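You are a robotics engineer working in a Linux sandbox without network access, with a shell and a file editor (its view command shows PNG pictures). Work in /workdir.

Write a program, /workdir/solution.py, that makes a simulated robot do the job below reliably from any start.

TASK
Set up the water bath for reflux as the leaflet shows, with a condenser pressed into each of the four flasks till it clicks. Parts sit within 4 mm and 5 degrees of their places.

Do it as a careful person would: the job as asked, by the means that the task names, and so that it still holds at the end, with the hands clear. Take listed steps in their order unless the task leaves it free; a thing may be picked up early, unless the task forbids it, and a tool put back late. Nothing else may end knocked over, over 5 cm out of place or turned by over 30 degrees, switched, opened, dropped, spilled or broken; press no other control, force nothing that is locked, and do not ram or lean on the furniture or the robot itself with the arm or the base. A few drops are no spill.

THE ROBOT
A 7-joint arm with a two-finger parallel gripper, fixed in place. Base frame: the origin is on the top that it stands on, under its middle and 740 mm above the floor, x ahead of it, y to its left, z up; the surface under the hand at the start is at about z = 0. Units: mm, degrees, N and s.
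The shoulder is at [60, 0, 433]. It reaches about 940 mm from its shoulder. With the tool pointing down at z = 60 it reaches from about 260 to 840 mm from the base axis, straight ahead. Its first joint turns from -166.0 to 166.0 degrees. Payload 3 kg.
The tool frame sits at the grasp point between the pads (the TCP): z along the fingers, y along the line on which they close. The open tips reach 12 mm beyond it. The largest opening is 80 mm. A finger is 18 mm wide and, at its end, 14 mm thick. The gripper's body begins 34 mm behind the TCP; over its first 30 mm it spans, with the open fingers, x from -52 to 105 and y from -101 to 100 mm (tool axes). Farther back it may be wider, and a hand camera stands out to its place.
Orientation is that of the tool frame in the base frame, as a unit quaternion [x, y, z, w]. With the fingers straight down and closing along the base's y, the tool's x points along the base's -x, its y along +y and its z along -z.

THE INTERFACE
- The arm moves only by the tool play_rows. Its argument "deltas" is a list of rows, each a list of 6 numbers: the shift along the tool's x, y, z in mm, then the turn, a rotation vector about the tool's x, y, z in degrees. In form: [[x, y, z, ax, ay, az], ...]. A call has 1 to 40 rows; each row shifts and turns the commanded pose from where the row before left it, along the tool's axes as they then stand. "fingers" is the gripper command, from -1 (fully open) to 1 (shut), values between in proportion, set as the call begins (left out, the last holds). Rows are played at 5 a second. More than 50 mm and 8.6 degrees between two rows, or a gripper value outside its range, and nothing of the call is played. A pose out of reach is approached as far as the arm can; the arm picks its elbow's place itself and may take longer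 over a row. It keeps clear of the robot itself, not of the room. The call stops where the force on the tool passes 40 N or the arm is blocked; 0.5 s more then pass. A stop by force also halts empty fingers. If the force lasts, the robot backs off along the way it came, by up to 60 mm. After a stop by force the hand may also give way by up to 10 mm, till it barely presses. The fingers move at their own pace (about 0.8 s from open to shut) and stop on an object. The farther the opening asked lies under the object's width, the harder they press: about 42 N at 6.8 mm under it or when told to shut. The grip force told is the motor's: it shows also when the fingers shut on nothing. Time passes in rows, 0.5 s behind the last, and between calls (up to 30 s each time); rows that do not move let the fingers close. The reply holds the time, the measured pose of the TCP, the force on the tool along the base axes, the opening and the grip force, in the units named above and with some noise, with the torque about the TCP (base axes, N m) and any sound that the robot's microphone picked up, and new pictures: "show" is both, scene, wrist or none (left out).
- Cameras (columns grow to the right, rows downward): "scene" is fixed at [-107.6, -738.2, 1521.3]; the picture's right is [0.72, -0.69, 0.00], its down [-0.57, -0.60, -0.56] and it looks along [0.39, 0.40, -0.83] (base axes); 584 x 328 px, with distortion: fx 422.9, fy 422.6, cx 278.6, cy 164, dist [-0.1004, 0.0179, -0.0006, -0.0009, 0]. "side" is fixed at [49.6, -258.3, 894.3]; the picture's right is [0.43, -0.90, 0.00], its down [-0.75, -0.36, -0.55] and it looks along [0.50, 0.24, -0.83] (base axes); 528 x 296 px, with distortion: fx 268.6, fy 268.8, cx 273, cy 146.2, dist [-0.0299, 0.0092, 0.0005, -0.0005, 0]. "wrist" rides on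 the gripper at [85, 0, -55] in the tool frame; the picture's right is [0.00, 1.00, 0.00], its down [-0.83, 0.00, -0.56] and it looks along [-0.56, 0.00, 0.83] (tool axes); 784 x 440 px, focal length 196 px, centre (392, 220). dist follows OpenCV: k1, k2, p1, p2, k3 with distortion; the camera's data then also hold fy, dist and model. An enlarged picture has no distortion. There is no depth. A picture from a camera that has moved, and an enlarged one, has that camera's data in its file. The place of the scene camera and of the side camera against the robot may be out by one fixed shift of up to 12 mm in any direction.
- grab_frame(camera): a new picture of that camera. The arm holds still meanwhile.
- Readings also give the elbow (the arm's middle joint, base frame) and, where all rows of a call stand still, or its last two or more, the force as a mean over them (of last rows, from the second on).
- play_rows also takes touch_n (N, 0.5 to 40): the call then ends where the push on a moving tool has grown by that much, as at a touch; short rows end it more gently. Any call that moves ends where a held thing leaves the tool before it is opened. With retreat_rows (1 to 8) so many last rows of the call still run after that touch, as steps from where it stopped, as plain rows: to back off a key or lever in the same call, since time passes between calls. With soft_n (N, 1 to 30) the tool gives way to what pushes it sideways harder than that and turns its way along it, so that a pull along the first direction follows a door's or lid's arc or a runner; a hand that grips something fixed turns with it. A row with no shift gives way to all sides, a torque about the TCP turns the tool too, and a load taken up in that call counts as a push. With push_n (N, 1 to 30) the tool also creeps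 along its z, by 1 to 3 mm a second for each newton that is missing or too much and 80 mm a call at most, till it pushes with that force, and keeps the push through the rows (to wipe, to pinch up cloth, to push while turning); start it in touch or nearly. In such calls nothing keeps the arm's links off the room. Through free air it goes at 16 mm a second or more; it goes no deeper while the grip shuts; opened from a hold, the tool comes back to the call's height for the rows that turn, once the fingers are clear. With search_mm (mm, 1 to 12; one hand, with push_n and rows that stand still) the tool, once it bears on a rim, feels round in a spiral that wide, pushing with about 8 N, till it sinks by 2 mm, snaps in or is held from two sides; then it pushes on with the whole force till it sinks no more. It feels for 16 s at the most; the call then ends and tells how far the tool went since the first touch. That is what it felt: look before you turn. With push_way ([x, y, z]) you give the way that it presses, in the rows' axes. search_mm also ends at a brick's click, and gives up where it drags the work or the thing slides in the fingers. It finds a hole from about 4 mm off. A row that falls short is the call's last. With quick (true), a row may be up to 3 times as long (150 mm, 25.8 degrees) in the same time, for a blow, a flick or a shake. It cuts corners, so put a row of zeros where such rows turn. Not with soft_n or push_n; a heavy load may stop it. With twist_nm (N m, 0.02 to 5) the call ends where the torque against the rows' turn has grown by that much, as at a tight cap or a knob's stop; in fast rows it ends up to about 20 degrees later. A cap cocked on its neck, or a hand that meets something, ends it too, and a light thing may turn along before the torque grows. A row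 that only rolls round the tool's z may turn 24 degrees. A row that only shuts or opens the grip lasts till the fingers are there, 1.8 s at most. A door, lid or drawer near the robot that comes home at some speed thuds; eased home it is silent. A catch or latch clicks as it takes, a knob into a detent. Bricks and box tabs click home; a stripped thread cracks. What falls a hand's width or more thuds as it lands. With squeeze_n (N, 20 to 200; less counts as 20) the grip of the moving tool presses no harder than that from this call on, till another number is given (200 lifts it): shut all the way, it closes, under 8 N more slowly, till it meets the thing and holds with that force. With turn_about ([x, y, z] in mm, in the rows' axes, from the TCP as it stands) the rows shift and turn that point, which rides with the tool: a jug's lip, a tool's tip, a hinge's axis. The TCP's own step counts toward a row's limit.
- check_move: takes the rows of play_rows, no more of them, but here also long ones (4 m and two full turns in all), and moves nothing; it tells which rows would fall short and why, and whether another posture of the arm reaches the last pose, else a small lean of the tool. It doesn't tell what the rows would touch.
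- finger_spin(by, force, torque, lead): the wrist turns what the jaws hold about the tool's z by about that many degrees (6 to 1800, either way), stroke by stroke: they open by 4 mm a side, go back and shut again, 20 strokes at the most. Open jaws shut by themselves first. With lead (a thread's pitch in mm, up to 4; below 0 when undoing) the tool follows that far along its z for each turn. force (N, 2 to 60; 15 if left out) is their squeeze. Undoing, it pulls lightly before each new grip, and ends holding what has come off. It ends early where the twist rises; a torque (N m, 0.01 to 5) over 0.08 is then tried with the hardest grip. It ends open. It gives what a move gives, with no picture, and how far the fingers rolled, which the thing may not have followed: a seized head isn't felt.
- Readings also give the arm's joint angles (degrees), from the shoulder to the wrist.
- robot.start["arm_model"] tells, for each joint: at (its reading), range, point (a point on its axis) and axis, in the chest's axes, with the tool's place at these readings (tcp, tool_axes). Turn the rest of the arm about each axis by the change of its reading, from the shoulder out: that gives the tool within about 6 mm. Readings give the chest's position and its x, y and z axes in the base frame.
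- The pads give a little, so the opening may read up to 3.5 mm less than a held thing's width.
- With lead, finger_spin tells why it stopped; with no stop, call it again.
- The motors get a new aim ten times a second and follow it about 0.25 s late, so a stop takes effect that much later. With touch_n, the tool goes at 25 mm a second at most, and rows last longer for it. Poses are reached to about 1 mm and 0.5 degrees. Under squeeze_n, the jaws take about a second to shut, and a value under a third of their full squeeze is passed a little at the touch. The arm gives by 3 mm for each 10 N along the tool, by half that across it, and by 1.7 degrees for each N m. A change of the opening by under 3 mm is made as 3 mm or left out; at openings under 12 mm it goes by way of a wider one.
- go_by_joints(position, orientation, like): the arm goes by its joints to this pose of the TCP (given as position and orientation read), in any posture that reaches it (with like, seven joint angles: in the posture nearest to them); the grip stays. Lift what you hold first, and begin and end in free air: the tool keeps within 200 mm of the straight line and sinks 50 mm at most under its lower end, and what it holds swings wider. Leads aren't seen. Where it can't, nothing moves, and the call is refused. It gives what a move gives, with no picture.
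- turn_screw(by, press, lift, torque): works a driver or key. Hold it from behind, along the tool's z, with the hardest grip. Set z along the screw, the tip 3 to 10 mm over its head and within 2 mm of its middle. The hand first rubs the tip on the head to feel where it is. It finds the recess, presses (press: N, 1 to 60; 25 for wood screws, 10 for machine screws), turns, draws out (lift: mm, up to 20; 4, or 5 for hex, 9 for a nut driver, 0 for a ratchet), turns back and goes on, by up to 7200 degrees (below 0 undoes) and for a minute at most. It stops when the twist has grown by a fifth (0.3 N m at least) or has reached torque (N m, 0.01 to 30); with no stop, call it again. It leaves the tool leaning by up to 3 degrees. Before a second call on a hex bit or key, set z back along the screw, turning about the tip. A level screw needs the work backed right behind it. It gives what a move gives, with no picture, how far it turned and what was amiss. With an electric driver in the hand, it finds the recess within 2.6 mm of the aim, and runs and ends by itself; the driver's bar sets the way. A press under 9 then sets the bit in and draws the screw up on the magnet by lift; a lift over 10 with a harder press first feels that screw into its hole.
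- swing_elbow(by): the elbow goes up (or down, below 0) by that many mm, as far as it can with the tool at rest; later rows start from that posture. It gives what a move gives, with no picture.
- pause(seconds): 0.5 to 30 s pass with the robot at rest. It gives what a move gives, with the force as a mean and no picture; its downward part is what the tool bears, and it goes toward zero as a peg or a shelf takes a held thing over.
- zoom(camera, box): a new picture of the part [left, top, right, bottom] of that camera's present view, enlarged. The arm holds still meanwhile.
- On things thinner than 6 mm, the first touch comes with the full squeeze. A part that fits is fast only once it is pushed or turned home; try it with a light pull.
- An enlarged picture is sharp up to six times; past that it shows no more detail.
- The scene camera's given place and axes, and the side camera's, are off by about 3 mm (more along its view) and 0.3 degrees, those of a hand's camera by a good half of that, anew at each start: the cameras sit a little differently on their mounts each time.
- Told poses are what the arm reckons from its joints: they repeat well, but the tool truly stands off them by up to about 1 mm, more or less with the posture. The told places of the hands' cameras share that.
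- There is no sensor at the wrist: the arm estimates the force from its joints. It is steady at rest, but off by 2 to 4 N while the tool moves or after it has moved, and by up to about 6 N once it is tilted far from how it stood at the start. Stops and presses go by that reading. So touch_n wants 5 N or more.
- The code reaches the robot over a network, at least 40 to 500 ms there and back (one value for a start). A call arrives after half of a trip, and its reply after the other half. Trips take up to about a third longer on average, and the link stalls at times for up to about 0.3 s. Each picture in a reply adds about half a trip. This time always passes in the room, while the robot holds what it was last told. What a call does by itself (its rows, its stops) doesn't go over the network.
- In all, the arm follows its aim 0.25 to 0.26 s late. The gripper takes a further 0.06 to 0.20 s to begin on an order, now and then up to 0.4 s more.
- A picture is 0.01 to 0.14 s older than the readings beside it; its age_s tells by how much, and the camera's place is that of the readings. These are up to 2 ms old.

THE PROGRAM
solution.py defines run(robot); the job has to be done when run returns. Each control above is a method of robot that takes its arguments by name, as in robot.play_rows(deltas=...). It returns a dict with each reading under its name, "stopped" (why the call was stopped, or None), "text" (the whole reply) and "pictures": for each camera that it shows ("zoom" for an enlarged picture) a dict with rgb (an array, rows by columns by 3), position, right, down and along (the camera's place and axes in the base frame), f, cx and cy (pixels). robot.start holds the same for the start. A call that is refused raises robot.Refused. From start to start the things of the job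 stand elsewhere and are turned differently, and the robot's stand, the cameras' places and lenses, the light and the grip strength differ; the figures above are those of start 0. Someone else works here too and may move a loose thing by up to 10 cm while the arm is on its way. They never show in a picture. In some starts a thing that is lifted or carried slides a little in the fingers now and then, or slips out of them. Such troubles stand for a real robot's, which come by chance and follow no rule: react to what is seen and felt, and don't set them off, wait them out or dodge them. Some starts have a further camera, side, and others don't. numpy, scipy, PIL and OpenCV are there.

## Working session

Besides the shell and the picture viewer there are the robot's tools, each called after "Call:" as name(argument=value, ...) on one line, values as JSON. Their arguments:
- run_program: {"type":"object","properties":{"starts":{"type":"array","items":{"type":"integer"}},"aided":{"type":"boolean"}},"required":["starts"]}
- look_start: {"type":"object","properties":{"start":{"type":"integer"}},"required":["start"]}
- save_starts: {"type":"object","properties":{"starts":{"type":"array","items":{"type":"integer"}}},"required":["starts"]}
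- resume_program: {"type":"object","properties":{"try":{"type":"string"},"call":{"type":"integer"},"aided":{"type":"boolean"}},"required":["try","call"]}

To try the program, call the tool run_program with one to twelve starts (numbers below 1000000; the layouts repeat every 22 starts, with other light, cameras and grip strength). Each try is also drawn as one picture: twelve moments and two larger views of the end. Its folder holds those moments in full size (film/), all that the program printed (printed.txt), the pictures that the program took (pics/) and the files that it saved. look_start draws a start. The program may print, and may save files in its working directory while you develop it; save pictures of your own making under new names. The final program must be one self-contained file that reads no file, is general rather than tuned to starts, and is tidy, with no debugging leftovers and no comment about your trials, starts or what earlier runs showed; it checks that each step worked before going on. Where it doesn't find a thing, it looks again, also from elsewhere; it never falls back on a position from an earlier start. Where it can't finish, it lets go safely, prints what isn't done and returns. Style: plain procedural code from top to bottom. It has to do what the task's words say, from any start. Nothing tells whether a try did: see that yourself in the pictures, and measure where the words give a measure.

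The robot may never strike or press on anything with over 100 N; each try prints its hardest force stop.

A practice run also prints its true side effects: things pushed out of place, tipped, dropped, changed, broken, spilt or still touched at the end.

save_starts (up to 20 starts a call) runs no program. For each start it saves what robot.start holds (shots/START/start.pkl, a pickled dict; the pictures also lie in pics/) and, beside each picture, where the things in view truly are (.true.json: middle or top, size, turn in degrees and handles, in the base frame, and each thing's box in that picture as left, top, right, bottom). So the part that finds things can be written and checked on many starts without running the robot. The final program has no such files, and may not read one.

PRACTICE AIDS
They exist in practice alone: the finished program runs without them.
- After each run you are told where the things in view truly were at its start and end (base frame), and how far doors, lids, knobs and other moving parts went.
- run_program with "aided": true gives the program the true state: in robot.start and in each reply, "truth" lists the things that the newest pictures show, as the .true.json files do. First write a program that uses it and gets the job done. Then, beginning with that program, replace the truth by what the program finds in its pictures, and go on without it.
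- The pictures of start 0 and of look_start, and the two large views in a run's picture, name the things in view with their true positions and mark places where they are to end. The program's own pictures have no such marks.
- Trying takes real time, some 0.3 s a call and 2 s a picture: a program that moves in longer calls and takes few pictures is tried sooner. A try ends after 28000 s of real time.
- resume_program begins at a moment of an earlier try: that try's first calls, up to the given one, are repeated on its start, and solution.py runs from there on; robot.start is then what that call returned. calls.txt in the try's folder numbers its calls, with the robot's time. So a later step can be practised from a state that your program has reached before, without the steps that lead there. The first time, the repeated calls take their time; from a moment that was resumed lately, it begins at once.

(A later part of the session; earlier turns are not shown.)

```bash
cd /workdir; cat dev/p4_move.py dev/p5_stock.py dev/p6_job.py
```

```text
# ---------------------------------------------------------------- moving and looking


class Trouble(Exception):
    """A step has not worked."""


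def heed(job, reply):
    job["reply"] = reply
    job["tool"] = frame(reply["position"], Rotation.from_quat(reply["orientation"]).as_matrix())
    job["joints"] = np.array(reply["joint angles"], float)
    return reply


def true_pose(job):
    """The pose that the hand is at, with its yaw counted as the wrist has turned."""
    tool = job["tool"]
    yaw = np.degrees(np.arctan2(-tool[0, 1], tool[1, 1]))
    near = job["pose"][3] if "pose" in job else bearing(tool[:3, 3]) - job["joints"][6]
    return np.r_[tool[:3, 3], near + wrap(yaw - near), np.degrees(np.arctan2(tool[:3, 2] @ heading(yaw), -tool[2, 2]))]


def rows_along(start, poses):
    frames = [start] + list(tool_frame(poses))
    steps = [np.linalg.inv(a) @ b for a, b in zip(frames, frames[1:])]
    return [np.r_[s[:3, 3], Rotation.from_matrix(s[:3, :3]).as_rotvec(degrees=True)].tolist() for s in steps]


def travel(job, waypoints, speed=200.0, **options):
    """Moves the hand through waypoints. Returns why it was stopped, or None."""
    poses = along([job["pose"]] + list(waypoints), speed / 5, min(7.5, speed / 16))
    for first in range(0, len(poses), 40):
        batch = poses[first:first + 40]
        reply = heed(job, job["robot"].play_rows(deltas=rows_along(job["aim"], batch), **options))
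        job["pose"], job["aim"] = batch[-1], tool_frame(batch[-1])
        if reply["stopped"] or np.linalg.norm(job["tool"][:3, 3] - batch[-1, :3]) > 12:
            job["pose"], job["aim"] = true_pose(job), job["tool"]
            return reply["stopped"] or "the arm fell short"
    return None


def glide(job, waypoints, speed=200.0, **options):
    """Moves the hand through free air and lets it come to rest."""
    stopped = travel(job, list(waypoints) + [waypoints[-1]], speed, **options)
    if stopped:
        raise Trouble(stopped)


def set_jaws(job, gap):
    travel(job, [job["pose"]], fingers=1 - gap / 40)


def in_reach(job, waypoints):
    rows = rows_along(job["aim"], along([job["pose"]] + list(waypoints), 200, 45))
    text = job["robot"].check_move(deltas=rows[:40])["text"]
    note(job, "check", text=text if "every row is in reach" not in text else None)
    return "every row is in reach" in text


def swing_to(job, pose, joints):
    """Goes from one high pose to another by the joints."""
    tool = tool_frame(pose)
    try:
        reply = heed(job, job["robot"].go_by_joints(position=tool[:3, 3].tolist(), like=np.asarray(joints).tolist(),
                                                    orientation=Rotation.from_matrix(tool[:3, :3]).as_quat().tolist()))
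    except job["robot"].Refused as why:
        raise Trouble(str(why))
    job["pose"], job["aim"] = np.array(pose, float), tool
    if reply["stopped"]:
        job["pose"], job["aim"] = true_pose(job), job["tool"]
        raise Trouble(reply["stopped"])


def snap(job, points=None, zoom=1.0):
    """A picture from the wrist camera: the whole view, or enlarged as far as shows the points."""
    if points is None:
        raw = job["robot"].grab_frame(camera="wrist")["pictures"]["wrist"]
    else:
        lens = job["lens"]
        pixels = project(dict(lens, camera=job["tool"] @ CAMERA_IN_TOOL @ job["mount"]), np.asarray(points, float))[0]
        whole = np.array(lens["hidden"].shape[::-1], float)
        low, high = np.clip(pixels.min(0) - 4, 0, whole), np.clip(pixels.max(0) + 4, 0, whole)
        half = whole / 2 * np.clip(((high - low) / whole).max(), 1 / 6, 0.95 / zoom)
        middle = np.clip((low + high) / 2, half, whole - half)
        raw = job["robot"].zoom(camera="wrist", box=np.r_[middle - half, middle + half].tolist())["pictures"]["zoom"]
    picture = develop(raw, job["white"], job["mount"], job["bloom"])
    hide_hand(picture, job["reply"]["finger_gap"])
    return picture


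def patch(point, half):
    return box_corners(-half, half, -half, half, 0, 0) + point


def view(job, target, slant, yaw=None, height=HIGH):
    """Takes the camera to where it sees a point `slant` degrees from the vertical, looking
    towards `yaw` if that is given and can be done."""
    yaws, tilts, slants = (a.ravel() for a in np.meshgrid(yaws_at(target, 15), [0, -12, -24, 12], slant + np.array([0, 10, 20, -12])))
    poses = np.c_[np.zeros((len(yaws), 2)), np.full(len(yaws), height), yaws, tilts]
    eyes = (tool_frame(poses) @ CAMERA_IN_TOOL)[:, :3, 3]
    back = (eyes[:, 2] - target[2]) * np.tan(np.radians(slants))
    poses[:, :2] = (target - back[:, None] * heading(yaws) - eyes)[:, :2]
    joints, there = postures(poses)
    cost = strain(joints) + np.abs(tilts) * 0.2 + np.abs(slants - slant) * 0.5
    cost += np.maximum(np.abs(slants - tilts - 22) - 14, 0)
    cost += np.abs(joints - job["joints"]).max(1) * 0.04 if yaw is None else np.abs(wrap(yaws - yaw)) * 0.5
    there &= hand_clearance(poses, 80, solids_of([])) > 20
    for i in np.flatnonzero(there)[np.argsort(cost[there])][:4]:
        try:
            swing_to(job, poses[i], joints[i])
            return heed(job, job["robot"].pause(seconds=0.5))
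        except Trouble:
            continue
    raise Trouble("no place to look from is in reach")


# ---------------------------------------------------------------- knowing where things are

LOOSE = {"holder": 1, "rack": 1, "cover": 1, "flask": 4, "ring": 4}       # what stands on the bench


def things_of(job, kind, done=None):
    return [thing for thing in job["things"] if thing["kind"] == kind and done in (None, thing["done"])]


def apart(a, b):
    """The level distance between two frames."""
    return np.linalg.norm(a[:2, 3] - b[:2, 3])


def behind_others(job, picture, *parts):
    """The picture, with all things but the given parts as what may hide them."""
    others = [thing for thing in job["things"] if thing["kind"] != "leaflet" and not any(thing is part for part in parts)]
    return dict(picture, solids=solids_of(others))


def find_bath(job):
    """Finds the bath, and from it how the wrist camera sits on its mount."""
    ahead = bearing(job["pose"])
    for side in (0, 45, -45, 90, -90, 135, -135):
        middle = SHOULDER * [1, 1, 0] + 520 * heading(ahead + side)
        try:
            view(job, middle, 15, ahead + side, 480)
            found = detect(snap(job), "bath", middle, 400)
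            if found:
                return study_bath(job, found[0][1])
        except Trouble:
            continue
    raise Trouble("the bath was not found")


def study_bath(job, bath):
    top = bath[:3, 3] + [0, 0, RIM]
    pictures = []
    for side in (0, 90, 180, 270):
        view(job, top, 30, yaw_of(bath) + side)
        pictures.append(snap(job, patch(top, 130)))
        if side in (0, 180):
            high = job["pose"]
            glide(job, [np.r_[top[:2], 270, high[3], -10]])
            pictures.append(snap(job, patch(top, 130)))
            glide(job, [high])
    mount, bloom, bath, agree = calibrate(pictures, bath)
    blue = label_side(pictures, bath)
    note(job, "bath", place=bath, agree=agree, blue=blue, mount=mount[:3, 3], bloom=bloom)
    if agree < 0.5 or abs(blue) < 0.02:
        raise Trouble("this is not the bath")
    job["mount"], job["bloom"] = mount, bloom
    job["bath"] = bath @ level_frame(0, 0, 0, 180 * (blue < 0))
    job["things"] += [{"kind": kind, "place": job["bath"], "done": True} for kind in ("bath", "leaflet")]


def follow_holder(job, holder):
    """Puts what stands in the holder at its slots."""
    if not things_of(job, "condenser"):
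        job["things"] += [{"kind": kind, "slot": level_frame(x, 0, foot), "done": False} for kind, x, foot in SLOTS]
    for thing in job["things"]:
        if "slot" in thing:
            thing["place"] = holder["place"] @ thing["slot"]


def is_vacant(job, kind, place):
    """Whether a part could stand at a place on the bench."""
    footprint = carry_points(place, part_points(kind) * [0.8, 0.8, 0] + [0, 0, 3])
    solids = solids_of([thing for thing in job["things"] if thing["kind"] != "leaflet"], stand=False)
    return clearance(footprint[None], solids)[0] > 0 and apart(place, job["bath"]) > 125


def take_stock(job, picture, centre, half):
    """Brings the list of things that wait on the bench up to date with a picture."""
    for thing in list(job["things"]):
        if thing["kind"] in LOOSE and not thing["done"] and np.abs(thing["place"][:2, 3] - centre[:2]).max() < half:
            place, score, shown = refine(behind_others(job, picture, thing), thing["kind"], thing["place"], 5)
            if shown > 0.6 and score > SEARCH[thing["kind"]][4]:
                thing["place"] = place
            elif shown > 0.8:
                job["things"] = [other for other in job["things"] if other is not thing]
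    for kind, count in LOOSE.items():
        for score, place in detect(picture, kind, centre, half) if len(things_of(job, kind, True)) < count else ():
            if (len(things_of(job, kind)) < count or score > 0.8) and is_vacant(job, kind, place):
                job["things"].append({"kind": kind, "place": place, "done": False})
    for holder in things_of(job, "holder")[-1:]:
        follow_holder(job, holder)
    note(job, "stock", centre=centre, half=half)


def look_at(job, point, slant=24):
    view(job, point, slant)
    take_stock(job, snap(job, patch(point, 220)), point, 240)


def look_round(job, slant=24):
    """Looks at the bench on all sides of the bath till every part is accounted for."""
    for point in carry_points(job["bath"], [(-260, 0, 0), (290, -40, 0), (0, -190, 0), (260, -200, 0), (260, 120, 0),
                                            (-240, -170, 0), (-240, 130, 0), (430, -60, 0), (-400, 0, 0)]):
        if all(len(things_of(job, kind)) >= count for kind, count in LOOSE.items()):
            return
        try:
            look_at(job, point, slant)
        except Trouble:
            continue


# ---------------------------------------------------------------- moving one part

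def close_up(job, *parts):
    """An enlarged picture of some parts."""
    points = np.vstack([carry_points(part["place"], part_points(part["kind"])) for part in parts])
    return behind_others(job, snap(job, points), *parts)


def approach(job, part, goal):
    """Brings the open hand over a part and looks at it from there. Returns the plan."""
    for plan in plans(job["things"], part, goal):
        note(job, "plan", grip=plan["grip"], cost=plan["cost"], want=plan["joints"])
        try:
            swing_to(job, plan["down"][0], plan["joints"])
        except Trouble:
            continue
        if in_reach(job, plan["down"][1:] + [plan["start"]] + plan["across"]):
            break
    else:
        raise Trouble("it is out of reach")
    glide(job, plan["down"][1:], fingers=1 - HOLD[part["kind"]]["gap"] / 40)
    place, score, shown = refine(close_up(job, part), part["kind"], part["place"], 5)
    note(job, "hover", part, place=place, score=score, shown=shown)
    if score < 0.25 or apart(place, part["place"]) > 7:
        raise Trouble("it is not where it was")
    if part["kind"] not in ROUND:
        plan["grip"] = plan["grip"] + [wrap(yaw_of(place) - yaw_of(part["place"])), 0, 0, 0]
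    part["place"] = place
    return plan


def take(job, part, plan):
    """Grips a part. Returns its frame in the tool's frame."""
    width = HOLD[part["kind"]]["width"]
    pose = grip_poses(part["place"], [plan["grip"]])[0]
    glide(job, [raised(pose, STANDOFF), raised(pose, 35)], 100)
    pose[:3] += job["aim"][:3, 3] - job["tool"][:3, 3]
    glide(job, [pose], 25, touch_n=8)
    hold = np.linalg.inv(job["tool"]) @ part["place"]
    set_jaws(job, 0)
    note(job, "grip", part, place=job["tool"] @ hold)
    if not width - 5 < job["reply"]["finger_gap"] < width + 4:
        raise Trouble("the jaws have not closed on it")
    hold[1, 3] -= (hold @ [0, 0, plan["grip"][2], 1])[1]
    return hold


def look_in_hand(job, part, hold, height):
    """Measures how a part sits in the hand, which holds it at `height`."""
    part["place"] = job["tool"] @ hold
    if part["kind"] in ROUND:
        part["place"] = part["place"] @ level_frame(0, 0, 0, job["pose"][3] - yaw_of(part["place"]))
    slack = [2, 0.5, 2, 0.4, 2, 0] if part["kind"] in ROUND else [2, 2, 2, 2, 2, 3]
    place, score, shown = fit(close_up(job, part), part["kind"], part["place"], slack, 6, height)
    note(job, "hand", part, place=place, score=score, shown=shown, height=height)
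    return hold if TRUST_GRIP else np.linalg.inv(job["tool"]) @ place


def pose_for(job, kind, hold, goal):
    """The pose at which the part in the hand stands upright at its goal."""
    now, pose = job["tool"] @ hold, job["pose"].copy()
    pose[4] += np.degrees(np.arctan2(now[:3, 2] @ heading(pose[3]), now[2, 2]))
    if kind not in ROUND:
        pose[3] += wrap(yaw_of(goal) - yaw_of(now), 180)
    pose[:3] += goal[:3, 3] - (tool_frame(pose) @ np.linalg.inv(job["aim"]) @ now)[:3, 3]
    return pose


def lower(job, part, hold, goal, height):
    """Lowers the part in the hand into its place."""
    kind = part["kind"]
    over = job["pose"]
    for _ in range(3):
        hold = look_in_hand(job, part, hold, height)
        pose = pose_for(job, kind, hold, goal)
        glide(job, [at_height(pose, job["pose"][2]), raised(pose, HOLD[kind]["entry"] + 12)], 80)
        pose = pose_for(job, kind, hold, goal)
        note(job, "entry", part, place=job["tool"] @ hold, goal=goal, shoot=True)
        stopped = (travel(job, [raised(pose, HOLD[kind]["entry"] + 8), raised(pose, 6)], 20, touch_n=6)
                   or travel(job, [raised(pose, -8)], 8, touch_n=6))
        part["place"] = job["tool"] @ hold
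        note(job, "down", part, place=part["place"], goal=goal, text=stopped, shoot=True)
        if part["place"][2, 3] - goal[2, 3] < (12 if kind == "condenser" else 5):
            return
        glide(job, [at_height(job["pose"], over[2])], 60)
    raise Trouble("it does not go into its place")


def press_home(job, part):
    way = job["aim"][:3, :3].T @ [0, 0, -1]
    reply = heed(job, job["robot"].play_rows(deltas=[[0] * 6] * 15, push_n=30, push_way=way.tolist()))
    job["pose"], job["aim"] = true_pose(job), job["tool"]
    note(job, "press", part, shoot=True)


def let_go(job, kind):
    set_jaws(job, HOLD[kind]["gap"])
    glide(job, [raised(job["pose"], STANDOFF)], 80)


def rise(job):
    """Takes the hand up to where it clears everything."""
    if job["pose"][2] < HIGH:
        points, solids = hand_points(job["reply"]["finger_gap"]), solids_of(job["things"])
        ways = (way for way, _ in climb(job["pose"], job["joints"], points, solids) if way[-1][2] >= HIGH)
        glide(job, next(ways, [at_height(job["pose"], HIGH)]))


def move_part(job, part, goal):
    plan = approach(job, part, goal)
    hold = take(job, part, plan)
    shift = np.r_[job["pose"][:2] - plan["start"][:2], 0, job["pose"][3] - plan["start"][3], 0]
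    way = [pose + shift for pose in plan["across"][:-2]] + plan["across"][-2:]
    glide(job, way[:1], 50)
    glide(job, way[1:], 150)
    lower(job, part, hold, goal, plan["grip"][2])
    if part["kind"] == "condenser":
        press_home(job, part)
    part["done"] = True
    part.pop("slot", None)
    let_go(job, part["kind"])
    part["place"] = level_frame(*part["place"][:2, 3], goal[2, 3], yaw_of(part["place"]))
    place, score, shown = refine(close_up(job, part), part["kind"], part["place"], 5)
    note(job, "after", part, place=place, score=score, shown=shown, goal=goal)
    if score > 0.4 and part["kind"] not in ROUND:
        part["place"] = place


def install(job, kind, goal):
    """Takes the handiest waiting part of a kind to a goal."""
    for attempt in range(4):
        try:
            rise(job)
            look_round(job, 24 + 6 * attempt)
            for _ in range(2):
                parts = sorted(things_of(job, kind, False), key=lambda part: abs(radius_of(part["place"][:3, 3]) - 520))
                if not parts:
                    raise Trouble("none was found")
                if not _:
                    look_at(job, parts[0]["place"][:3, 3] * [1, 1, 0])
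            move_part(job, parts[0], goal)
            return parts[0]
        except Trouble as trouble:
            note(job, "TROUBLE", text=str(trouble))
            let_go(job, kind)
    raise Trouble(f"a {kind} is not in place")


def set_up(job):
    seats = sorted(SEATS, key=lambda seat: -radius_of(carry_points(job["bath"], [(*seat, 0)])[0]))
    for kind, spots, foot in (("rack", [(0, 0)], 26), ("flask", seats, 30), ("cover", [(0, 0)], 99),
                              ("ring", seats, 103.5), ("thermometer", [PORT], 56), ("condenser", seats, 114)):
        for spot in spots[len(things_of(job, kind, True)):]:
            install(job, kind, job["bath"] @ level_frame(*spot, foot))


def run(robot):
    first = robot.start["pictures"]["wrist"]
    job = {"robot": robot, "mount": np.eye(4), "bloom": 0.6, "white": white_of(first["rgb"]), "things": []}
    job["lens"] = develop(first, job["white"])
    heed(job, robot.start)
    job["pose"], job["aim"] = true_pose(job), job["tool"]
    try:
        glide(job, [at_height(job["pose"], HIGH)])
        find_bath(job)
        set_up(job)
    except Trouble as trouble:
        print("Not done:", trouble)
    rise(job)
```

```bash
cd /workdir; cat dev/log.py dev/show.py dev/state.py dev/vt.py dev/build.sh; cat summary.txt | head -80
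```

```text
# ---- development only
import pickle, time, traceback
TRUST_GRIP = True
NAMES = {'condenser': 'air condenser', 'cover': 'bath cover', 'thermometer': 'bath thermometer', 'ring': 'cover ring', 'rack': 'flask rack', 'flask': 'reflux flask', 'holder': 'condenser holder'}
LOG = []
OUT = open('log.txt', 'w')
STATE = None


class Spy:
    def __init__(self, robot):
        self.robot, self.start, self.Refused, self.truth, self.raw, self.n = robot, robot.start, robot.Refused, None, None, 0

    def __getattr__(self, name):
        def call(**kw):
            r = getattr(self.robot, name)(**kw)
            self.n += 1
            if r.get('pictures'):
                self.truth = r.get('truth')
                self.raw = dict(list(r['pictures'].values())[0])
            if r.get('stopped') and 'as much as was asked' not in r['stopped']:
                print('   stop:', self.n, name, r['stopped'][:250], file=OUT)
            for line in r['text'].split('\n'):
                if 'sound' in line.lower() or 'heard' in line.lower():
                    print('   ', self.n, line[:150], file=OUT)
            return r
        return call


def note(job, label, part=None, shoot=False, **info):
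    spy = job['robot']
    if label == 'check' and info['text'] is None:
        return
    if shoot and (spy.truth or spy.start.get('truth')) is not None:
        p = part['place'] if 'place' not in info else info['place']
        snap(job, carry_points(p, part_points(part['kind']) * [1.3, 1.3, 1] - [0, 0, 15]))
    s = '%3d %4.0fs %s' % (spy.n, job['reply']['time'], label)
    truth = spy.truth['things'] if isinstance(spy.truth, dict) else spy.truth
    if part is not None:
        s += ' ' + part['kind']
        top = SOLIDS[part['kind']][-1][5] / 2
        mid = (info.get('place', part['place']) @ [0, 0, top, 1])[:3]
        near = [t for t in truth or [] if t['name'] == NAMES[part['kind']]]
        if near:
            t = min(near, key=lambda t: np.linalg.norm(mid - t['centre']))
            s += ' true%s tilt%s err%s' % (np.round(t['centre']).astype(int).tolist(), t['tilt'], (mid - t['centre']).round(1).tolist())
            if part['kind'] not in ROUND:
                s += ' yawerr %.1f' % wrap(yaw_of(info.get('place', part['place'])) - t['yaw'], 180)
        if 'place' in info:
            s += ' lean %.1f' % lean_of(info['place'])
            if label in ('hand', 'hover', 'after'):
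                s += ' moved%s' % (mid - (part['place'] @ [0, 0, top, 1])[:3]).round(1).tolist()
        if 'goal' in info:
            s += ' togoal%s' % (info['place'][:3, 3] - info['goal'][:3, 3]).round(1).tolist()
        if label in ('grip', 'down', 'press', 'entry'):
            s += ' gap %.1f F%s lag%s' % (job['reply']['finger_gap'], np.round(job['reply']['contact_force'], 0).tolist(), (job['tool'][:3, 3] - job['aim'][:3, 3]).round(1).tolist())
    elif label == 'stock':
        s += ' ' + ' '.join('%s%d' % (k[:2], len(things_of(job, k, False))) for k in LOOSE)
    elif 'place' in info:
        s += ' %s %.2f' % (info['place'][:3, 3].round(1).tolist(), yaw_of(info['place']))
    for k, v in info.items():
        if k not in ('place', 'goal', 'centre', 'half', 'height') and v is not None:
            s += ' %s=%s' % (k, ('TOUCH' if 'as much as was asked' in v else v) if isinstance(v, str) else np.round(np.asarray(v, float), 2 if np.size(v) < 4 else 0).tolist())
    print(s, file=OUT, flush=True)
    if label == 'TROUBLE':
        print(s[:110])
    raw = dict(spy.raw or {})
    if label in ('hover', 'hand', 'after', 'stock') or shoot:
        raw['rgb'] = cv2.imencode('.png', raw['rgb'][..., ::-1])[1]
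    else:
        raw = None
    LOG.append(dict({k: v for k, v in info.items() if k not in ("mount", "bloom")}, label=label, n=spy.n, raw=raw, truth=truth, part=part and dict(part), things=[dict(t) for t in job['things']], reply={k: v for k, v in job['reply'].items() if k != 'pictures'},
                    **{k: job[k] for k in ('tool', 'aim', 'pose', 'mount', 'bloom', 'white', 'joints')}))


plain_run = run


def run(robot):
    try:
        if STATE:
            job = dict(pickle.loads(bytes.fromhex(STATE)), robot=Spy(robot))
            job['robot'].n = job['n']
            job['lens']['hidden'] = np.zeros((440, 784), np.uint8)
            heed(job, robot.start)
            set_up(job)
            rise(job)
        else:
            plain_run(Spy(robot))
    except Exception:
        print(traceback.format_exc())
    pickle.dump(LOG, open('log.pkl', 'wb'))
exec(open('/workdir/dev/vt.py').read())
# show.py run size cols n n n ...   (log entries by call number)
L={e['n']:e for e in logs(sys.argv[1]) if e['raw']}
ims=[]
for n in sys.argv[4:]:
    full=n.endswith('f'); e=L[int(n.rstrip('f'))]; p=lpic(e)
    p['solids']=solids_of([t for t in e['things'] if t['kind']!='leaflet' and not (t['kind']==e['part']['kind'] and np.allclose(t['place'],e['part']['place']))])
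    ims.append(label(draw(p,e['part']['kind'],e.get('place',e['part']['place']),size=int(sys.argv[2])),f"{n} {e['label']} {e.get('score',0):.2f}"))
cv2.imwrite('/workdir/v/z.png',grid(ims,int(sys.argv[3])))
exec(open('/workdir/dev/vt.py').read())
# state.py run n : embeds the job's state at log entry n into solution.py
e=[e for e in logs(sys.argv[1]) if e['n']==int(sys.argv[2])][-1]
job={k:e[k] for k in ('tool','aim','pose','mount','bloom','white','things','n')}
job['bath']=job['things'][0]['place']
lens=develop(raw(glob.glob('/workdir/runs/*_start'+sys.argv[1].split('start')[1]+'/pics/000_wrist.png')[0]),job['white']); del lens['layers'],lens['hidden']; job['lens']=lens
if len(sys.argv)>3: exec(sys.argv[3])
s=open('/workdir/solution.py').read().replace('STATE = None','STATE = %r'%pickle.dumps(job).hex()); open('/workdir/solution.py','w').write(s)
import json,glob,pickle,sys
exec(open('/workdir/dev/p1_base.py').read()); exec(open('/workdir/dev/p2_vision.py').read()); exec(open('/workdir/dev/p3_arm.py').read()); exec(open('/workdir/dev/p3b_plan.py').read())
np.set_printoptions(precision=2,suppress=True,linewidth=180)
def raw(f):
    c=json.load(open(f[:-4]+'.json')); c['rgb']=cv2.imread(f)[...,::-1].copy(); return c
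def pic(f,gap=80,mount=np.eye(4),bloom=0.7):
    d=f.rsplit('/',1)[0]
    p=develop(raw(f),white_of(raw(d+'/000_wrist.png')['rgb']),mount,bloom); hide_hand(p,gap); p['file']=f; return p
def draw(p,kind,place,crop=True,size=360,span=1.2,mask=False):
    im=cv2.imread(p['file']) if 'file' in p else p['bgr'].copy()
    if mask: im[p['hidden']>0]//=2
    e=find_edges(p,kind,place,span)
    if e is None: return np.zeros((size,size,3),np.uint8)
    px=project(p,carry_points(place,e['points']))[0]
    lo,hi=px.min(0),px.max(0); c=(lo+hi)/2; h=(hi-lo).max()*0.6+6; s=size/(2*h)
    M=np.array([[s,0,size/2-s*c[0]],[0,s,size/2-s*c[1]]])
    im=cv2.warpAffine(im,M,(size,size),flags=cv2.INTER_CUBIC)
    ok=agreement(p,place,e)
    for q,o in zip(px,ok):
        u=(M@[q[0],q[1],1]*16).astype(int); cv2.circle(im,(int(u[0]),int(u[1])),20,(0,255,0) if o>.5 else (0,0,255),-1,cv2.LINE_AA,4)
    return im
def grid(ims,cols):
    ims=list(ims)
    while len(ims)%cols: ims.append(ims[0]*0)
    return np.vstack([np.hstack(ims[i:i+cols]) for i in range(0,len(ims),cols)])
def label(im,t):
    cv2.putText(im,t,(3,13),0,0.45,(0,255,255),1,cv2.LINE_AA); return im
def logs(d): return pickle.load(open(f'/workdir/runs/{d}/log.pkl','rb'))
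def lpic(e):
    r=dict(e['raw']); bgr=cv2.imdecode(r['rgb'],1); r['rgb']=bgr[...,::-1]
    p=develop(r,e['white'],e['mount'],e['bloom']); hide_hand(p,e['reply']['finger_gap']); p['bgr']=bgr; return p
cd /workdir/dev; cat p1_base.py p2_vision.py p3_arm.py p3b_plan.py p4_move.py p5_stock.py p6_job.py log.py > ../solution.py; python3 -m pyflakes ../solution.py 2>/dev/null || python3 -m py_compile ../solution.py
===== 0 [438.2, 208.2, 343.7] [0.0, 1.0, 0.0, 0.0] [7.0, -13.7, 22.0, 146.9, 7.1, 46.1, 23.5] [-0.2, -0.1, 433.0]
   scene [-107.6 -738.2 1521.3] [ 0.3896  0.4042 -0.8275] 422.9 (328, 584, 3) [-0.1004  0.0179 -0.0006 -0.0009  0.    ]
   wrist [353.6 209.  398.2] [ 5.629e-01 -3.000e-04 -8.265e-01] 195.8 (440, 784, 3) None
   side [  49.6 -258.3  894.3] [ 0.498   0.236  -0.8344] 268.6 (296, 528, 3) [-0.0299  0.0092  0.0005 -0.0005  0.    ]
      air condenser [((698, 191, 124), 157), ((744, 171, 124), 157), ((790, 151, 124), 157), ((836, 132, 124), 157)] [30.0, 30.0, 176.0]
      bath cover [((273, -43, 18), -2)] [214.0, 198.0, 36.0]
      bath thermometer [((886, 110, 101), 157)] [18.0, 18.0, 181.0]
      cover ring [((451, -82, 12), 177), ((552, -105, 12), 172), ((671, -117, 12), -178), ((798, -98, 12), 171)] [78.0, 78.0, 23.0]
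      flask rack [((269, 175, 36), -2)] [192.0, 176.0, 72.0]
      leaflet [((496, 390, 133), 0)] [420.0, 193.0, 265.0]
      reflux flask [((705, 6, 55), -179), ((794, 8, 55), 169), ((904, -85, 55), -173), ((920, 4, 55), 175)] [64.0, 64.0, 110.0]
===== 1 [78.5, 411.9, 342.1] [0.0, 1.0, 0.0, 0.0] [66.4, -17.0, 21.5, 150.3, 8.6, 45.9, 81.0] [0.0, 0.1, 433.1]
   scene [1361.4  468.6  981.5] [-0.7417 -0.0745 -0.6666] 422.9 (328, 584, 3) [-0.1004  0.0179 -0.0006 -0.0009  0.    ]
   wrist [ -6.  411.3 396.8] [ 5.616e-01  2.000e-04 -8.274e-01] 195.8 (440, 784, 3) None
   side [ 215.9 -242.7  806.5] [ 0.1853  0.6195 -0.7628] 277.8 (296, 528, 3) [-0.0299  0.0092  0.0005 -0.0005  0.    ]
      air condenser [((280, 625, 124), -155), ((325, 645, 124), -155), ((371, 666, 124), -155), ((416, 687, 124), -155)] [30.0, 30.0, 176.0]
      bath cover [((239, 156, 18), 47)] [214.0, 198.0, 36.0]
      bath thermometer [((466, 710, 101), -155)] [18.0, 18.0, 181.0]
      cover ring [((404, 248, 12), -141), ((464, 327, 12), -135), ((570, 401, 12), -134), ((638, 483, 12), -144)] [78.0, 78.0, 23.0]
      flask rack [((56, 318, 36), 51)] [192.0, 176.0, 72.0]
      leaflet [((86, 673, 133), 43)] [420.0, 193.0, 265.0]
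      reflux flask [((456, 473, 55), -108), ((515, 586, 55), -99), ((614, 661, 55), -140), ((724, 564, 55), -145)] [64.0, 64.0, 110.0]
===== 2 [470.3, 249.6, 284.6] [0.001, 1.0, 0.0, 0.0] [31.0, 2.0, 0.4, 140.6, 0.0, 37.5, 31.4] [0.1, 0.1, 433.0]
   scene [  53.6 -301.5  894.4] [ 0.4868  0.2751 -0.8291] 304.5 (328, 584, 3) [-0.1004  0.0179 -0.0006 -0.0009  0.    ]
   wrist [384.4 250.1 339.2] [ 5.622e-01 -8.000e-04 -8.270e-01] 195.8 (440, 784, 3) None
   side [1179.8 -519.6 1164.1] [-0.4679  0.401  -0.7875] 386.7 (296, 528, 3) [-0.0299  0.0092  0.0005 -0.0005  0.    ]
      air condenser [((692, 162, 124), -161), ((739, 178, 124), -161), ((787, 195, 124), -161), ((834, 211, 124), -161)] [30.0, 30.0, 176.0]
      bath cover [((267, -39, 18), 6)] [214.0, 198.0, 36.0]
      bath thermometer [((886, 230, 101), -161)] [18.0, 18.0, 181.0]
      cover ring [((447, -116, 12), -178), ((565, -100, 12), -177), ((676, -85, 12), -160), ((813, -104, 12), -164)] [78.0, 78.0, 23.0]
      flask rack [((308, 192, 36), 0)] [192.0, 176.0, 72.0]
      leaflet [((475, 415, 133), -2)] [420.0, 193.0, 265.0]
      reflux flask [((695, 24, 55), -179), ((782, 34, 55), 166), ((923, -109, 55), 168), ((928, 15, 55), -177)] [64.0, 64.0, 110.0]
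===== 3 [521.5, 164.7, 381.8] [0.001, 1.0, 0.0, 0.0] [17.2, -6.4, 2.4, 133.8, 0.4, 52.7, 19.5] [0.0, -0.0, 433.2]
   scene [  24.  -309.7  872. ] [ 0.5096  0.2814 -0.8131] 310.2 (328, 584, 3) [-0.1004  0.0179 -0.0006 -0.0009  0.    ]
   wrist [435.7 164.5 436.7] [ 0.5608 -0.0009 -0.828 ] 195.8 (440, 784, 3) None
   side [1385.5 -716.3  827. ] [-0.6274  0.5711 -0.5293] 392.9 (296, 528, 3) [-0.0299  0.0092  0.0005 -0.0005  0.    ]
      air condenser [((727, 176, 124), 177), ((777, 174, 124), 177), ((827, 171, 124), 177), ((877, 169, 124), 177)] [30.0, 30.0, 176.0]
      bath cover [((259, -41, 18), -3)] [214.0, 198.0, 36.0]
      bath thermometer [((932, 166, 101), 177)] [18.0, 18.0, 181.0]
      cover ring [((439, -84, 12), 156), ((562, -108, 12), -165), ((676, -67, 12), -169), ((804, -107, 12), -177)] [78.0, 78.0, 23.0]
      flask rack [((257, 181, 36), -8)] [192.0, 176.0, 72.0]
      leaflet [((456, 398, 133), -1)] [420.0, 193.0, 265.0]
      reflux flask [((691, 66, 55), -155), ((795, 18, 55), -164), ((887, 39, 55), -179), ((921, -84, 55), -165)] [64.0, 64.0, 110.0]
===== 4 [232.1, -325.1, 329.0] [0.0, 1.0, 0.0, 0.0] [-61.8, -22.5, -0.3, 158.8, -0.1, 43.7, -62.0] [0.0, 0.0, 433.0]
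   scene [1164.9 -624.   705.9] [-0.6405  0.4459 -0.6253] 343.8 (328, 584, 3) [-0.1004  0.0179 -0.0006 -0.0009  0.    ]
   wrist [ 147.5 -324.7  383.6] [ 5.622e-01  8.000e-04 -8.270e-01] 195.8 (440, 784, 3) None
   side [1701.2 -942.4 1122.4] [-0.6846  0.4394 -0.5816] 392.9 (296, 528, 3) [-0.0299  0.0092  0.0005 -0.0005  0.    ]
      air condenser [((696, -61, 124), -175), ((746, -57, 124), -175), ((795, -52, 124), -175), ((845, -48, 124), -175)] [30.0, 30.0, 176.0]
      bath cover [((216, -252, 18), -2)] [214.0, 198.0, 36.0]
      bath thermometer [((900, -43, 101), -175)] [18.0, 18.0, 181.0]
      cover ring [((437, -296, 12), 155), ((571, -271, 12), -176), ((681, -311, 12), -173), ((793, -309, 12), 176)] [78.0, 78.0, 23.0]
      flask rack [((308, -34, 36), 1)] [192.0, 176.0, 72.0]
      reflux flask [((676, -176, 55), 170), ((783, -164, 55), -169), ((892, -295, 55), -159), ((900, -184, 55), -177)] [64.0, 64.0, 110.0]
===== 5 [484.6, 103.2, 345.8] [0.001, 1.0, 0.0, 0.0] [12.1, -12.0, 1.6, 145.8, 0.5, 46.2, 13.4] [0.1, -0.1, 433.0]
   scene [1054.1 -341.9  879.9] [-0.5407  0.3139 -0.7805] 309.4 (328, 584, 3) [-0.1004  0.0179 -0.0006 -0.0009  0.    ]
   wrist [399.1 102.4 400.3] [ 5.612e-01  2.000e-04 -8.277e-01] 195.8 (440, 784, 3) None
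   side [  48.7 -372.7  879.6] [ 0.4726  0.3523 -0.8078] 287.0 (296, 528, 3) [-0.0299  0.0092  0.0005 -0.0005  0.    ]
      air condenser [((668, 197, 124), 161), ((715, 180, 124), 161), ((762, 164, 124), 161), ((810, 148, 124), 161)] [30.0, 30.0, 176.0]
      bath cover [((236, -30, 18), 0)] [214.0, 198.0, 36.0]
      bath thermometer [((861, 130, 101), 161)] [18.0, 18.0, 181.0]
      cover ring [((415, -112, 12), -171), ((540, -79, 12), 170), ((664, -117, 12), -171), ((767, -98, 12), 174)] [78.0, 78.0, 23.0]
      flask rack [((255, 190, 36), 3)] [192.0, 176.0, 72.0]
      leaflet [((419, 418, 133), -1)] [420.0, 193.0, 265.0]
      reflux flask [((668, 5, 55), 162), ((779, -7, 55), 180), ((889, -89, 55), 165), ((916, 6, 55), -169)] [64.0, 64.0, 110.0]
===== 6 [277.3, 341.0, 299.3] [0.001, 1.0, 0.0, 0.0] [56.1, -11.8, 1.5, 154.1, 0.5, 37.8, 57.2] [0.0, -0.0, 433.2]
   scene [1056.3 -530.7  759.8] [-0.5135  0.5769 -0.6353] 373.0 (328, 584, 3) [-0.1004  0.0179 -0.0006 -0.0009  0.    ]
   wrist [192.5 341.6 353.7] [ 0.5624  0.001  -0.8269] 195.8 (440, 784, 3) None
   side [1462.7 -966.5 1215.2] [-0.5241  0.5889 -0.6153] 392.9 (296, 528, 3) [-0.0299  0.0092  0.0005 -0.0005  0.    ]
      air condenser [((583, 232, 124), 175), ((632, 228, 124), 175), ((682, 223, 124), 175), ((732, 219, 124), 175)] [30.0, 30.0, 176.0]
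      bath cover [((270, -43, 18), -8)] [214.0, 198.0, 36.0]
      bath thermometer [((787, 214, 101), 175)] [18.0, 18.0, 181.0]
      cover ring [((448, -93, 12), -179), ((552, -84, 12), -166), ((681, -50, 12), -169), ((826, -53, 12), 145)] [78.0, 78.0, 23.0]
      flask rack [((290, 184, 36), -4)] [192.0, 176.0, 72.0]
      leaflet [((508, 402, 133), -2)] [420.0, 193.0, 265.0]
      reflux flask [((667, 62, 55), 168), ((774, 76, 55), -163), ((918, 123, 55), 156), ((937, -11, 55), -168)] [64.0, 64.0, 110.0]
===== 7 [484.8, 14.3, 321.1] [0.0, 1.0, 0.0, 0.0] [0.2, -11.2, 1.8, 149.3, 0.5, 41.9, 1.6] [0.1, -0.0, 432.9]
   scene [1398.3 -661.4  838.8] [-0.6452  0.5186 -0.561 ] 422.9 (328, 584, 3) [-0.1004  0.0179 -0.0006 -0.0009  0.    ]
   wrist [400.   14.8 375.6] [ 5.632e-01  5.000e-04 -8.264e-01] 195.8 (440, 784, 3) None
   side [1909.3 -370.6 1043.6] [-0.8169  0.2183 -0.5339] 392.9 (296, 528, 3) [-0.0299  0.0092  0.0005 -0.0005  0.    ]
```

```bash
cd /workdir/runs; for s in 32 33 35; do echo "=== $s"; head -60 014_start$s/log.txt | cut -c1-230; done
```

```text
=== 32
 22   36s bath [510.7, 79.3, 0.0] -0.15 agree=0.97 blue=0.08 mount=[0.39, -1.02, 3.07] bloom=0.48
 25   45s stock ho0 ra1 co1 fl0 ri0
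 28   51s stock ho0 ra1 co1 fl3 ri3
 31   56s stock ho0 ra1 co1 fl4 ri4
 34   62s stock ho0 ra1 co1 fl4 ri4
 37   67s stock ho1 ra1 co1 fl4 ri4
 40   74s stock ho1 ra1 co1 fl4 ri4
 40   74s plan grip=[-51.0, 0.0, 62.0, 0.0] cost=15.52 want=[39.0, -38.0, 0.0, 161.0, 0.0, 57.0, 90.0]
 44   86s hover rack true[237, 202, 36] tilt0 err[63.5, -10.9, 0.0] yawerr -0.3 lean 0.0 moved[3.1, -1.1, 0.0] score=0.08 shown=1.0
 44   86s TROUBLE text=it is not where it was
 50   94s stock ho1 ra1 co1 fl4 ri4
 50   94s plan grip=[199.0, 7.0, 62.0, 0.0] cost=23.71 want=[3.0, -45.0, 40.0, 153.0, 30.0, 74.0, -177.0]
 54  108s hover rack true[237, 202, 36] tilt0 err[-0.9, 0.4, 0.0] yawerr -0.1 lean 0.0 moved[-1.5, 0.2, 0.0] score=0.42 shown=0.98
 57  114s grip rack true[237, 202, 36] tilt0 err[-0.8, 0.4, 0.1] yawerr -0.1 lean 0.0 gap 15.5 F[1.0, 1.0, 2.0] lag[1.1, -0.1, 0.3]
 60  119s hand rack true[511, 79, 161] tilt0 err[-0.4, 0.8, -0.3] yawerr -0.7 lean 0.3 moved[0.2, 0.4, -0.8] score=0.52 shown=0.86
 62  121s entry rack true[511, 79, 152] tilt0 err[-0.6, 0.7, 0.0] yawerr -1.0 lean 0.2 togoal[-0.4, 0.5, 90.0] gap 15.5 F[0.0, -0.0, -2.0] lag[0.2, 0.6, 0.1]
 64  124s down rack true[518, 80, 123] tilt17 err[-7.5, -2.1, -0.8] yawerr -0.7 lean 0.7 togoal[-0.2, -1.9, 60.2] gap 15.5 F[-1.0, 0.0, -2.0] lag[0.0, 0.0, 0.0] text=TOUCH
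 66  127s hand rack true[517, 80, 161] tilt13 err[-8.0, -1.2, -1.7] yawerr -4.2 lean 3.1 moved[-1.6, 0.5, -1.4] score=0.17 shown=0.85
 68  129s entry rack true[517, 81, 153] tilt13 err[-5.6, -1.9, 0.0] yawerr -1.9 lean 1.0 togoal[0.5, 0.4, 91.0] gap 15.2 F[-0.0, 2.0, -2.0] lag[0.8, 0.0, 0.3]
 70  132s down rack true[517, 79, 129] tilt13 err[-5.8, -1.0, -0.4] yawerr -1.6 lean 0.5 togoal[0.5, -1.0, 66.6] gap 15.5 F[2.0, 0.0, -3.0] lag[0.0, 0.0, 0.0] text=TOUCH
 72  134s hand rack true[517, 80, 161] tilt12 err[-8.0, -1.5, 1.0] yawerr -3.2 lean 0.6 moved[-1.6, -0.2, 0.9] score=0.2 shown=0.85
 74  136s entry rack true[517, 81, 152] tilt12 err[-6.1, -1.9, -0.1] yawerr -2.2 lean 0.5 togoal[0.1, 0.1, 89.9] gap 15.2 F[0.0, 1.0, -2.0] lag[-0.3, 0.8, -0.4]
 76  139s down rack true[519, 80, 123] tilt18 err[-8.2, -2.3, -1.1] yawerr -0.7 lean 0.5 togoal[0.2, -1.9, 59.9] gap 15.5 F[-1.0, -1.0, -1.0] lag[0.0, 0.0, 0.0] text=TOUCH
 77  141s TROUBLE text=it does not go into its place
 83  150s stock ho1 ra0 co1 fl4 ri4
 83  150s TROUBLE text=none was found
 88  158s stock ho1 ra0 co1 fl4 ri4
 91  165s stock ho1 ra0 co1 fl4 ri4
 94  170s stock ho1 ra0 co1 fl4 ri4
 97  176s stock ho1 ra0 co1 fl4 ri4
100  181s stock ho1 ra0 co1 fl4 ri4
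103  187s stock ho1 ra0 co1 fl4 ri4
106  192s stock ho1 ra0 co1 fl4 ri4
109  198s stock ho1 ra0 co1 fl4 ri4
112  204s stock ho1 ra0 co1 fl4 ri4
112  204s TROUBLE text=none was found
=== 33
 22   37s bath [170.4, -540.7, 0.0] 90.01 agree=0.97 blue=0.06 mount=[1.84, -0.31, 0.34] bloom=0.54
 25   40s stock ho0 ra1 co1 fl0 ri0
 28   46s stock ho1 ra1 co1 fl4 ri3
 31   51s stock ho1 ra1 co1 fl4 ri4
 34   56s stock ho1 ra1 co1 fl4 ri4
 34   56s plan grip=[91.0, -14.0, 62.0, 0.0] cost=23.54 want=[-89.0, 50.0, -0.0, 50.0, 0.0, 66.0, -180.0]
 38   65s hover rack true[67, -824, 36] tilt0 err[-0.5, -2.3, -0.0] yawerr 0.4 lean 0.0 moved[-0.9, -1.4, 0.0] score=0.47 shown=0.85
 41   71s grip rack true[67, -824, 36] tilt0 err[-0.7, -2.4, 0.1] yawerr 0.2 lean 0.0 gap 15.6 F[-1.0, -2.0, 0.0] lag[0.6, 0.0, -0.4]
 44   76s hand rack true[171, -539, 161] tilt0 err[0.2, -1.7, -0.1] yawerr -0.1 lean 1.0 moved[0.0, -0.1, -0.3] score=0.68 shown=0.78
 46   78s entry rack true[170, -538, 152] tilt0 err[-0.3, -2.6, 0.6] yawerr 0.0 lean 0.1 togoal[-0.7, 0.0, 90.6] gap 15.6 F[1.0, -1.0, -3.0] lag[0.0, -0.1, -0.1]
 48   81s down rack true[171, -531, 115] tilt19 err[-0.7, -10.3, -1.0] yawerr -0.9 lean 0.3 togoal[-0.2, -0.8, 52.0] gap 15.6 F[-1.0, -1.0, -4.0] lag[0.0, 0.0, 0.0] text=TOUCH
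 50   83s hand rack true[171, -531, 164] tilt19 err[1.6, -10.4, -2.6] yawerr -0.3 lean 1.9 moved[1.9, -0.3, -1.3] score=0.36 shown=0.78
 52   85s entry rack true[171, -530, 153] tilt20 err[-0.2, -10.3, -1.4] yawerr -0.4 lean 0.4 togoal[0.5, 0.6, 89.6] gap 15.6 F[-1.0, -1.0, -4.0] lag[0.7, 0.4, 0.4]
 54   89s down rack true[170, -529, 103] tilt27 err[-0.4, -12.7, -2.8] yawerr -0.7 lean 0.6 togoal[-0.9, -0.7, 38.2] gap 15.6 F[-2.0, -2.0, -2.0] lag[0.0, 0.0, 0.0] text=TOUCH
 56   92s hand rack true[170, -528, 164] tilt26 err[0.9, -13.1, -3.1] yawerr -0.2 lean 0.9 moved[1.0, -0.5, -0.4] score=0.36 shown=0.78
 58   93s entry rack true[170, -528, 155] tilt26 err[-0.3, -12.7, -2.5] yawerr -0.0 lean 0.6 togoal[-0.3, -0.2, 90.5] gap 15.6 F[0.0, -1.0, -4.0] lag[-0.4, 1.3, -0.1]
 60   98s down rack true[171, -528, 103] tilt28 err[-0.2, -13.2, -2.5] yawerr 0.3 lean 0.3 togoal[0.4, -0.3, 38.5] gap 15.6 F[-0.0, -2.0, -2.0] lag[0.0, 0.0, 0.0] text=TOUCH
 61  100s TROUBLE text=it does not go into its place
 67  108s stock ho1 ra0 co1 fl4 ri4
 67  108s TROUBLE text=none was found
 72  116s stock ho1 ra0 co1 fl4 ri4
 75  121s stock ho1 ra0 co1 fl4 ri4
 78  126s stock ho1 ra0 co1 fl4 ri4
 81  130s stock ho1 ra0 co1 fl4 ri4
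 84  136s stock ho1 ra0 co1 fl4 ri4
 87  142s stock ho1 ra0 co1 fl4 ri4
 90  147s stock ho1 ra0 co1 fl4 ri4
 93  153s stock ho1 ra0 co1 fl4 ri4
 96  159s stock ho1 ra0 co1 fl4 ri4
 96  159s TROUBLE text=none was found
101  166s stock ho1 ra0 co1 fl4 ri4
104  171s stock ho1 ra0 co1 fl4 ri4
107  177s stock ho1 ra0 co1 fl4 ri4
110  181s stock ho1 ra0 co1 fl4 ri4
113  186s stock ho1 ra0 co1 fl4 ri4
116  192s stock ho1 ra0 co1 fl4 ri4
119  196s stock ho1 ra0 co1 fl4 ri4
122  201s stock ho1 ra0 co1 fl4 ri4
125  207s stock ho1 ra0 co1 fl4 ri4
125  207s TROUBLE text=none was found
=== 35
 22   40s bath [169.6, -540.5, 0.0] 89.68 agree=0.89 blue=0.07 mount=[-0.39, 0.62, 2.76] bloom=0.8
 25   45s stock ho0 ra1 co1 fl0 ri1
 28   51s stock ho1 ra1 co1 fl3 ri4
 31   56s stock ho1 ra1 co1 fl3 ri4
 34   62s stock ho1 ra1 co1 fl4 ri4
 37   68s stock ho1 ra1 co1 fl4 ri4
 37   68s plan grip=[89.0, -14.0, 62.0, 0.0] cost=21.86 want=[-91.0, 50.0, 0.0, 51.0, -0.0, 65.0, -180.0]
 41   78s hover rack true[51, -821, 36] tilt0 err[-2.0, -1.6, -0.0] yawerr -0.0 lean 0.0 moved[-1.7, 0.4, 0.0] score=0.43 shown=0.85
 44   84s grip rack true[51, -821, 36] tilt0 err[-1.8, -1.7, 0.0] yawerr 0.1 lean 0.1 gap 15.6 F[2.0, -1.0, 2.0] lag[0.5, 0.1, -0.0]
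 47   89s hand rack true[170, -539, 161] tilt0 err[-0.9, -2.7, -1.2] yawerr -0.0 lean 0.7 moved[-0.1, -1.0, -1.3] score=0.57 shown=0.79
 49   91s entry rack true[170, -539, 152] tilt0 err[-0.1, -1.6, -0.3] yawerr -0.0 lean 0.1 togoal[0.2, -0.0, 89.7] gap 15.6 F[0.0, -0.0, -2.0] lag[-0.1, -0.4, -0.3]
 51   94s down rack true[170, -532, 119] tilt16 err[0.4, -7.8, -1.6] yawerr 0.7 lean 0.1 togoal[0.8, 0.8, 55.4] gap 15.6 F[1.0, -1.0, -2.0] lag[0.0, 0.0, 0.0] text=TOUCH
 53   97s hand rack true[170, -533, 163] tilt16 err[-0.0, -7.9, -2.4] yawerr 0.6 lean 0.4 moved[-0.2, -0.0, -0.9] score=0.34 shown=0.78
 55   99s entry rack true[169, -532, 154] tilt16 err[0.3, -8.6, -1.5] yawerr 0.7 lean 0.1 togoal[-0.4, -0.0, 90.5] gap 15.6 F[1.0, 1.0, -2.0] lag[-0.5, -1.1, 0.9]
 57  103s down rack true[170, -531, 112] tilt22 err[-0.0, -10.0, -2.2] yawerr 0.8 lean 0.2 togoal[0.3, -0.6, 47.8] gap 15.6 F[2.0, -0.0, -3.0] lag[0.0, 0.0, 0.0] text=TOUCH
 59  105s hand rack true[170, -531, 163] tilt21 err[0.5, -9.8, -2.2] yawerr 0.7 lean 0.6 moved[0.9, -0.1, -0.5] score=0.34 shown=0.78
 61  107s entry rack true[170, -531, 153] tilt21 err[-0.4, -9.8, -1.6] yawerr 0.6 lean 0.3 togoal[-0.2, -0.2, 89.4] gap 15.6 F[-1.0, -1.0, -3.0] lag[-0.4, 0.1, -0.4]
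 63  112s down rack true[170, -528, 104] tilt27 err[0.4, -11.8, -3.3] yawerr 0.4 lean 0.4 togoal[0.8, 0.9, 38.7] gap 15.6 F[-1.0, -1.0, -0.0] lag[0.0, 0.0, 0.0] text=TOUCH
 64  114s TROUBLE text=it does not go into its place
 70  123s stock ho1 ra0 co1 fl4 ri4
 70  123s TROUBLE text=none was found
 75  131s stock ho1 ra0 co1 fl4 ri4
 78  137s stock ho1 ra0 co1 fl4 ri4
 81  142s stock ho1 ra0 co1 fl4 ri4
 84  147s stock ho1 ra0 co1 fl4 ri4
 87  152s stock ho1 ra0 co1 fl4 ri4
 90  158s stock ho1 ra0 co1 fl4 ri4
 93  163s stock ho1 ra0 co1 fl4 ri4
 96  170s stock ho1 ra0 co1 fl4 ri4
 99  176s stock ho1 ra0 co1 fl4 ri4
 99  176s TROUBLE text=none was found
104  184s stock ho1 ra0 co1 fl4 ri4
107  190s stock ho1 ra0 co1 fl4 ri4
110  195s stock ho1 ra0 co1 fl4 ri4
113  199s stock ho1 ra0 co1 fl4 ri4
116  204s stock ho1 ra0 co1 fl4 ri4
119  210s stock ho1 ra0 co1 fl4 ri4
122  215s stock ho1 ra0 co1 fl4 ri4
125  220s stock ho1 ra0 co1 fl4 ri4
128  227s stock ho1 ra0 co1 fl4 ri4
128  227s TROUBLE text=none was found
```

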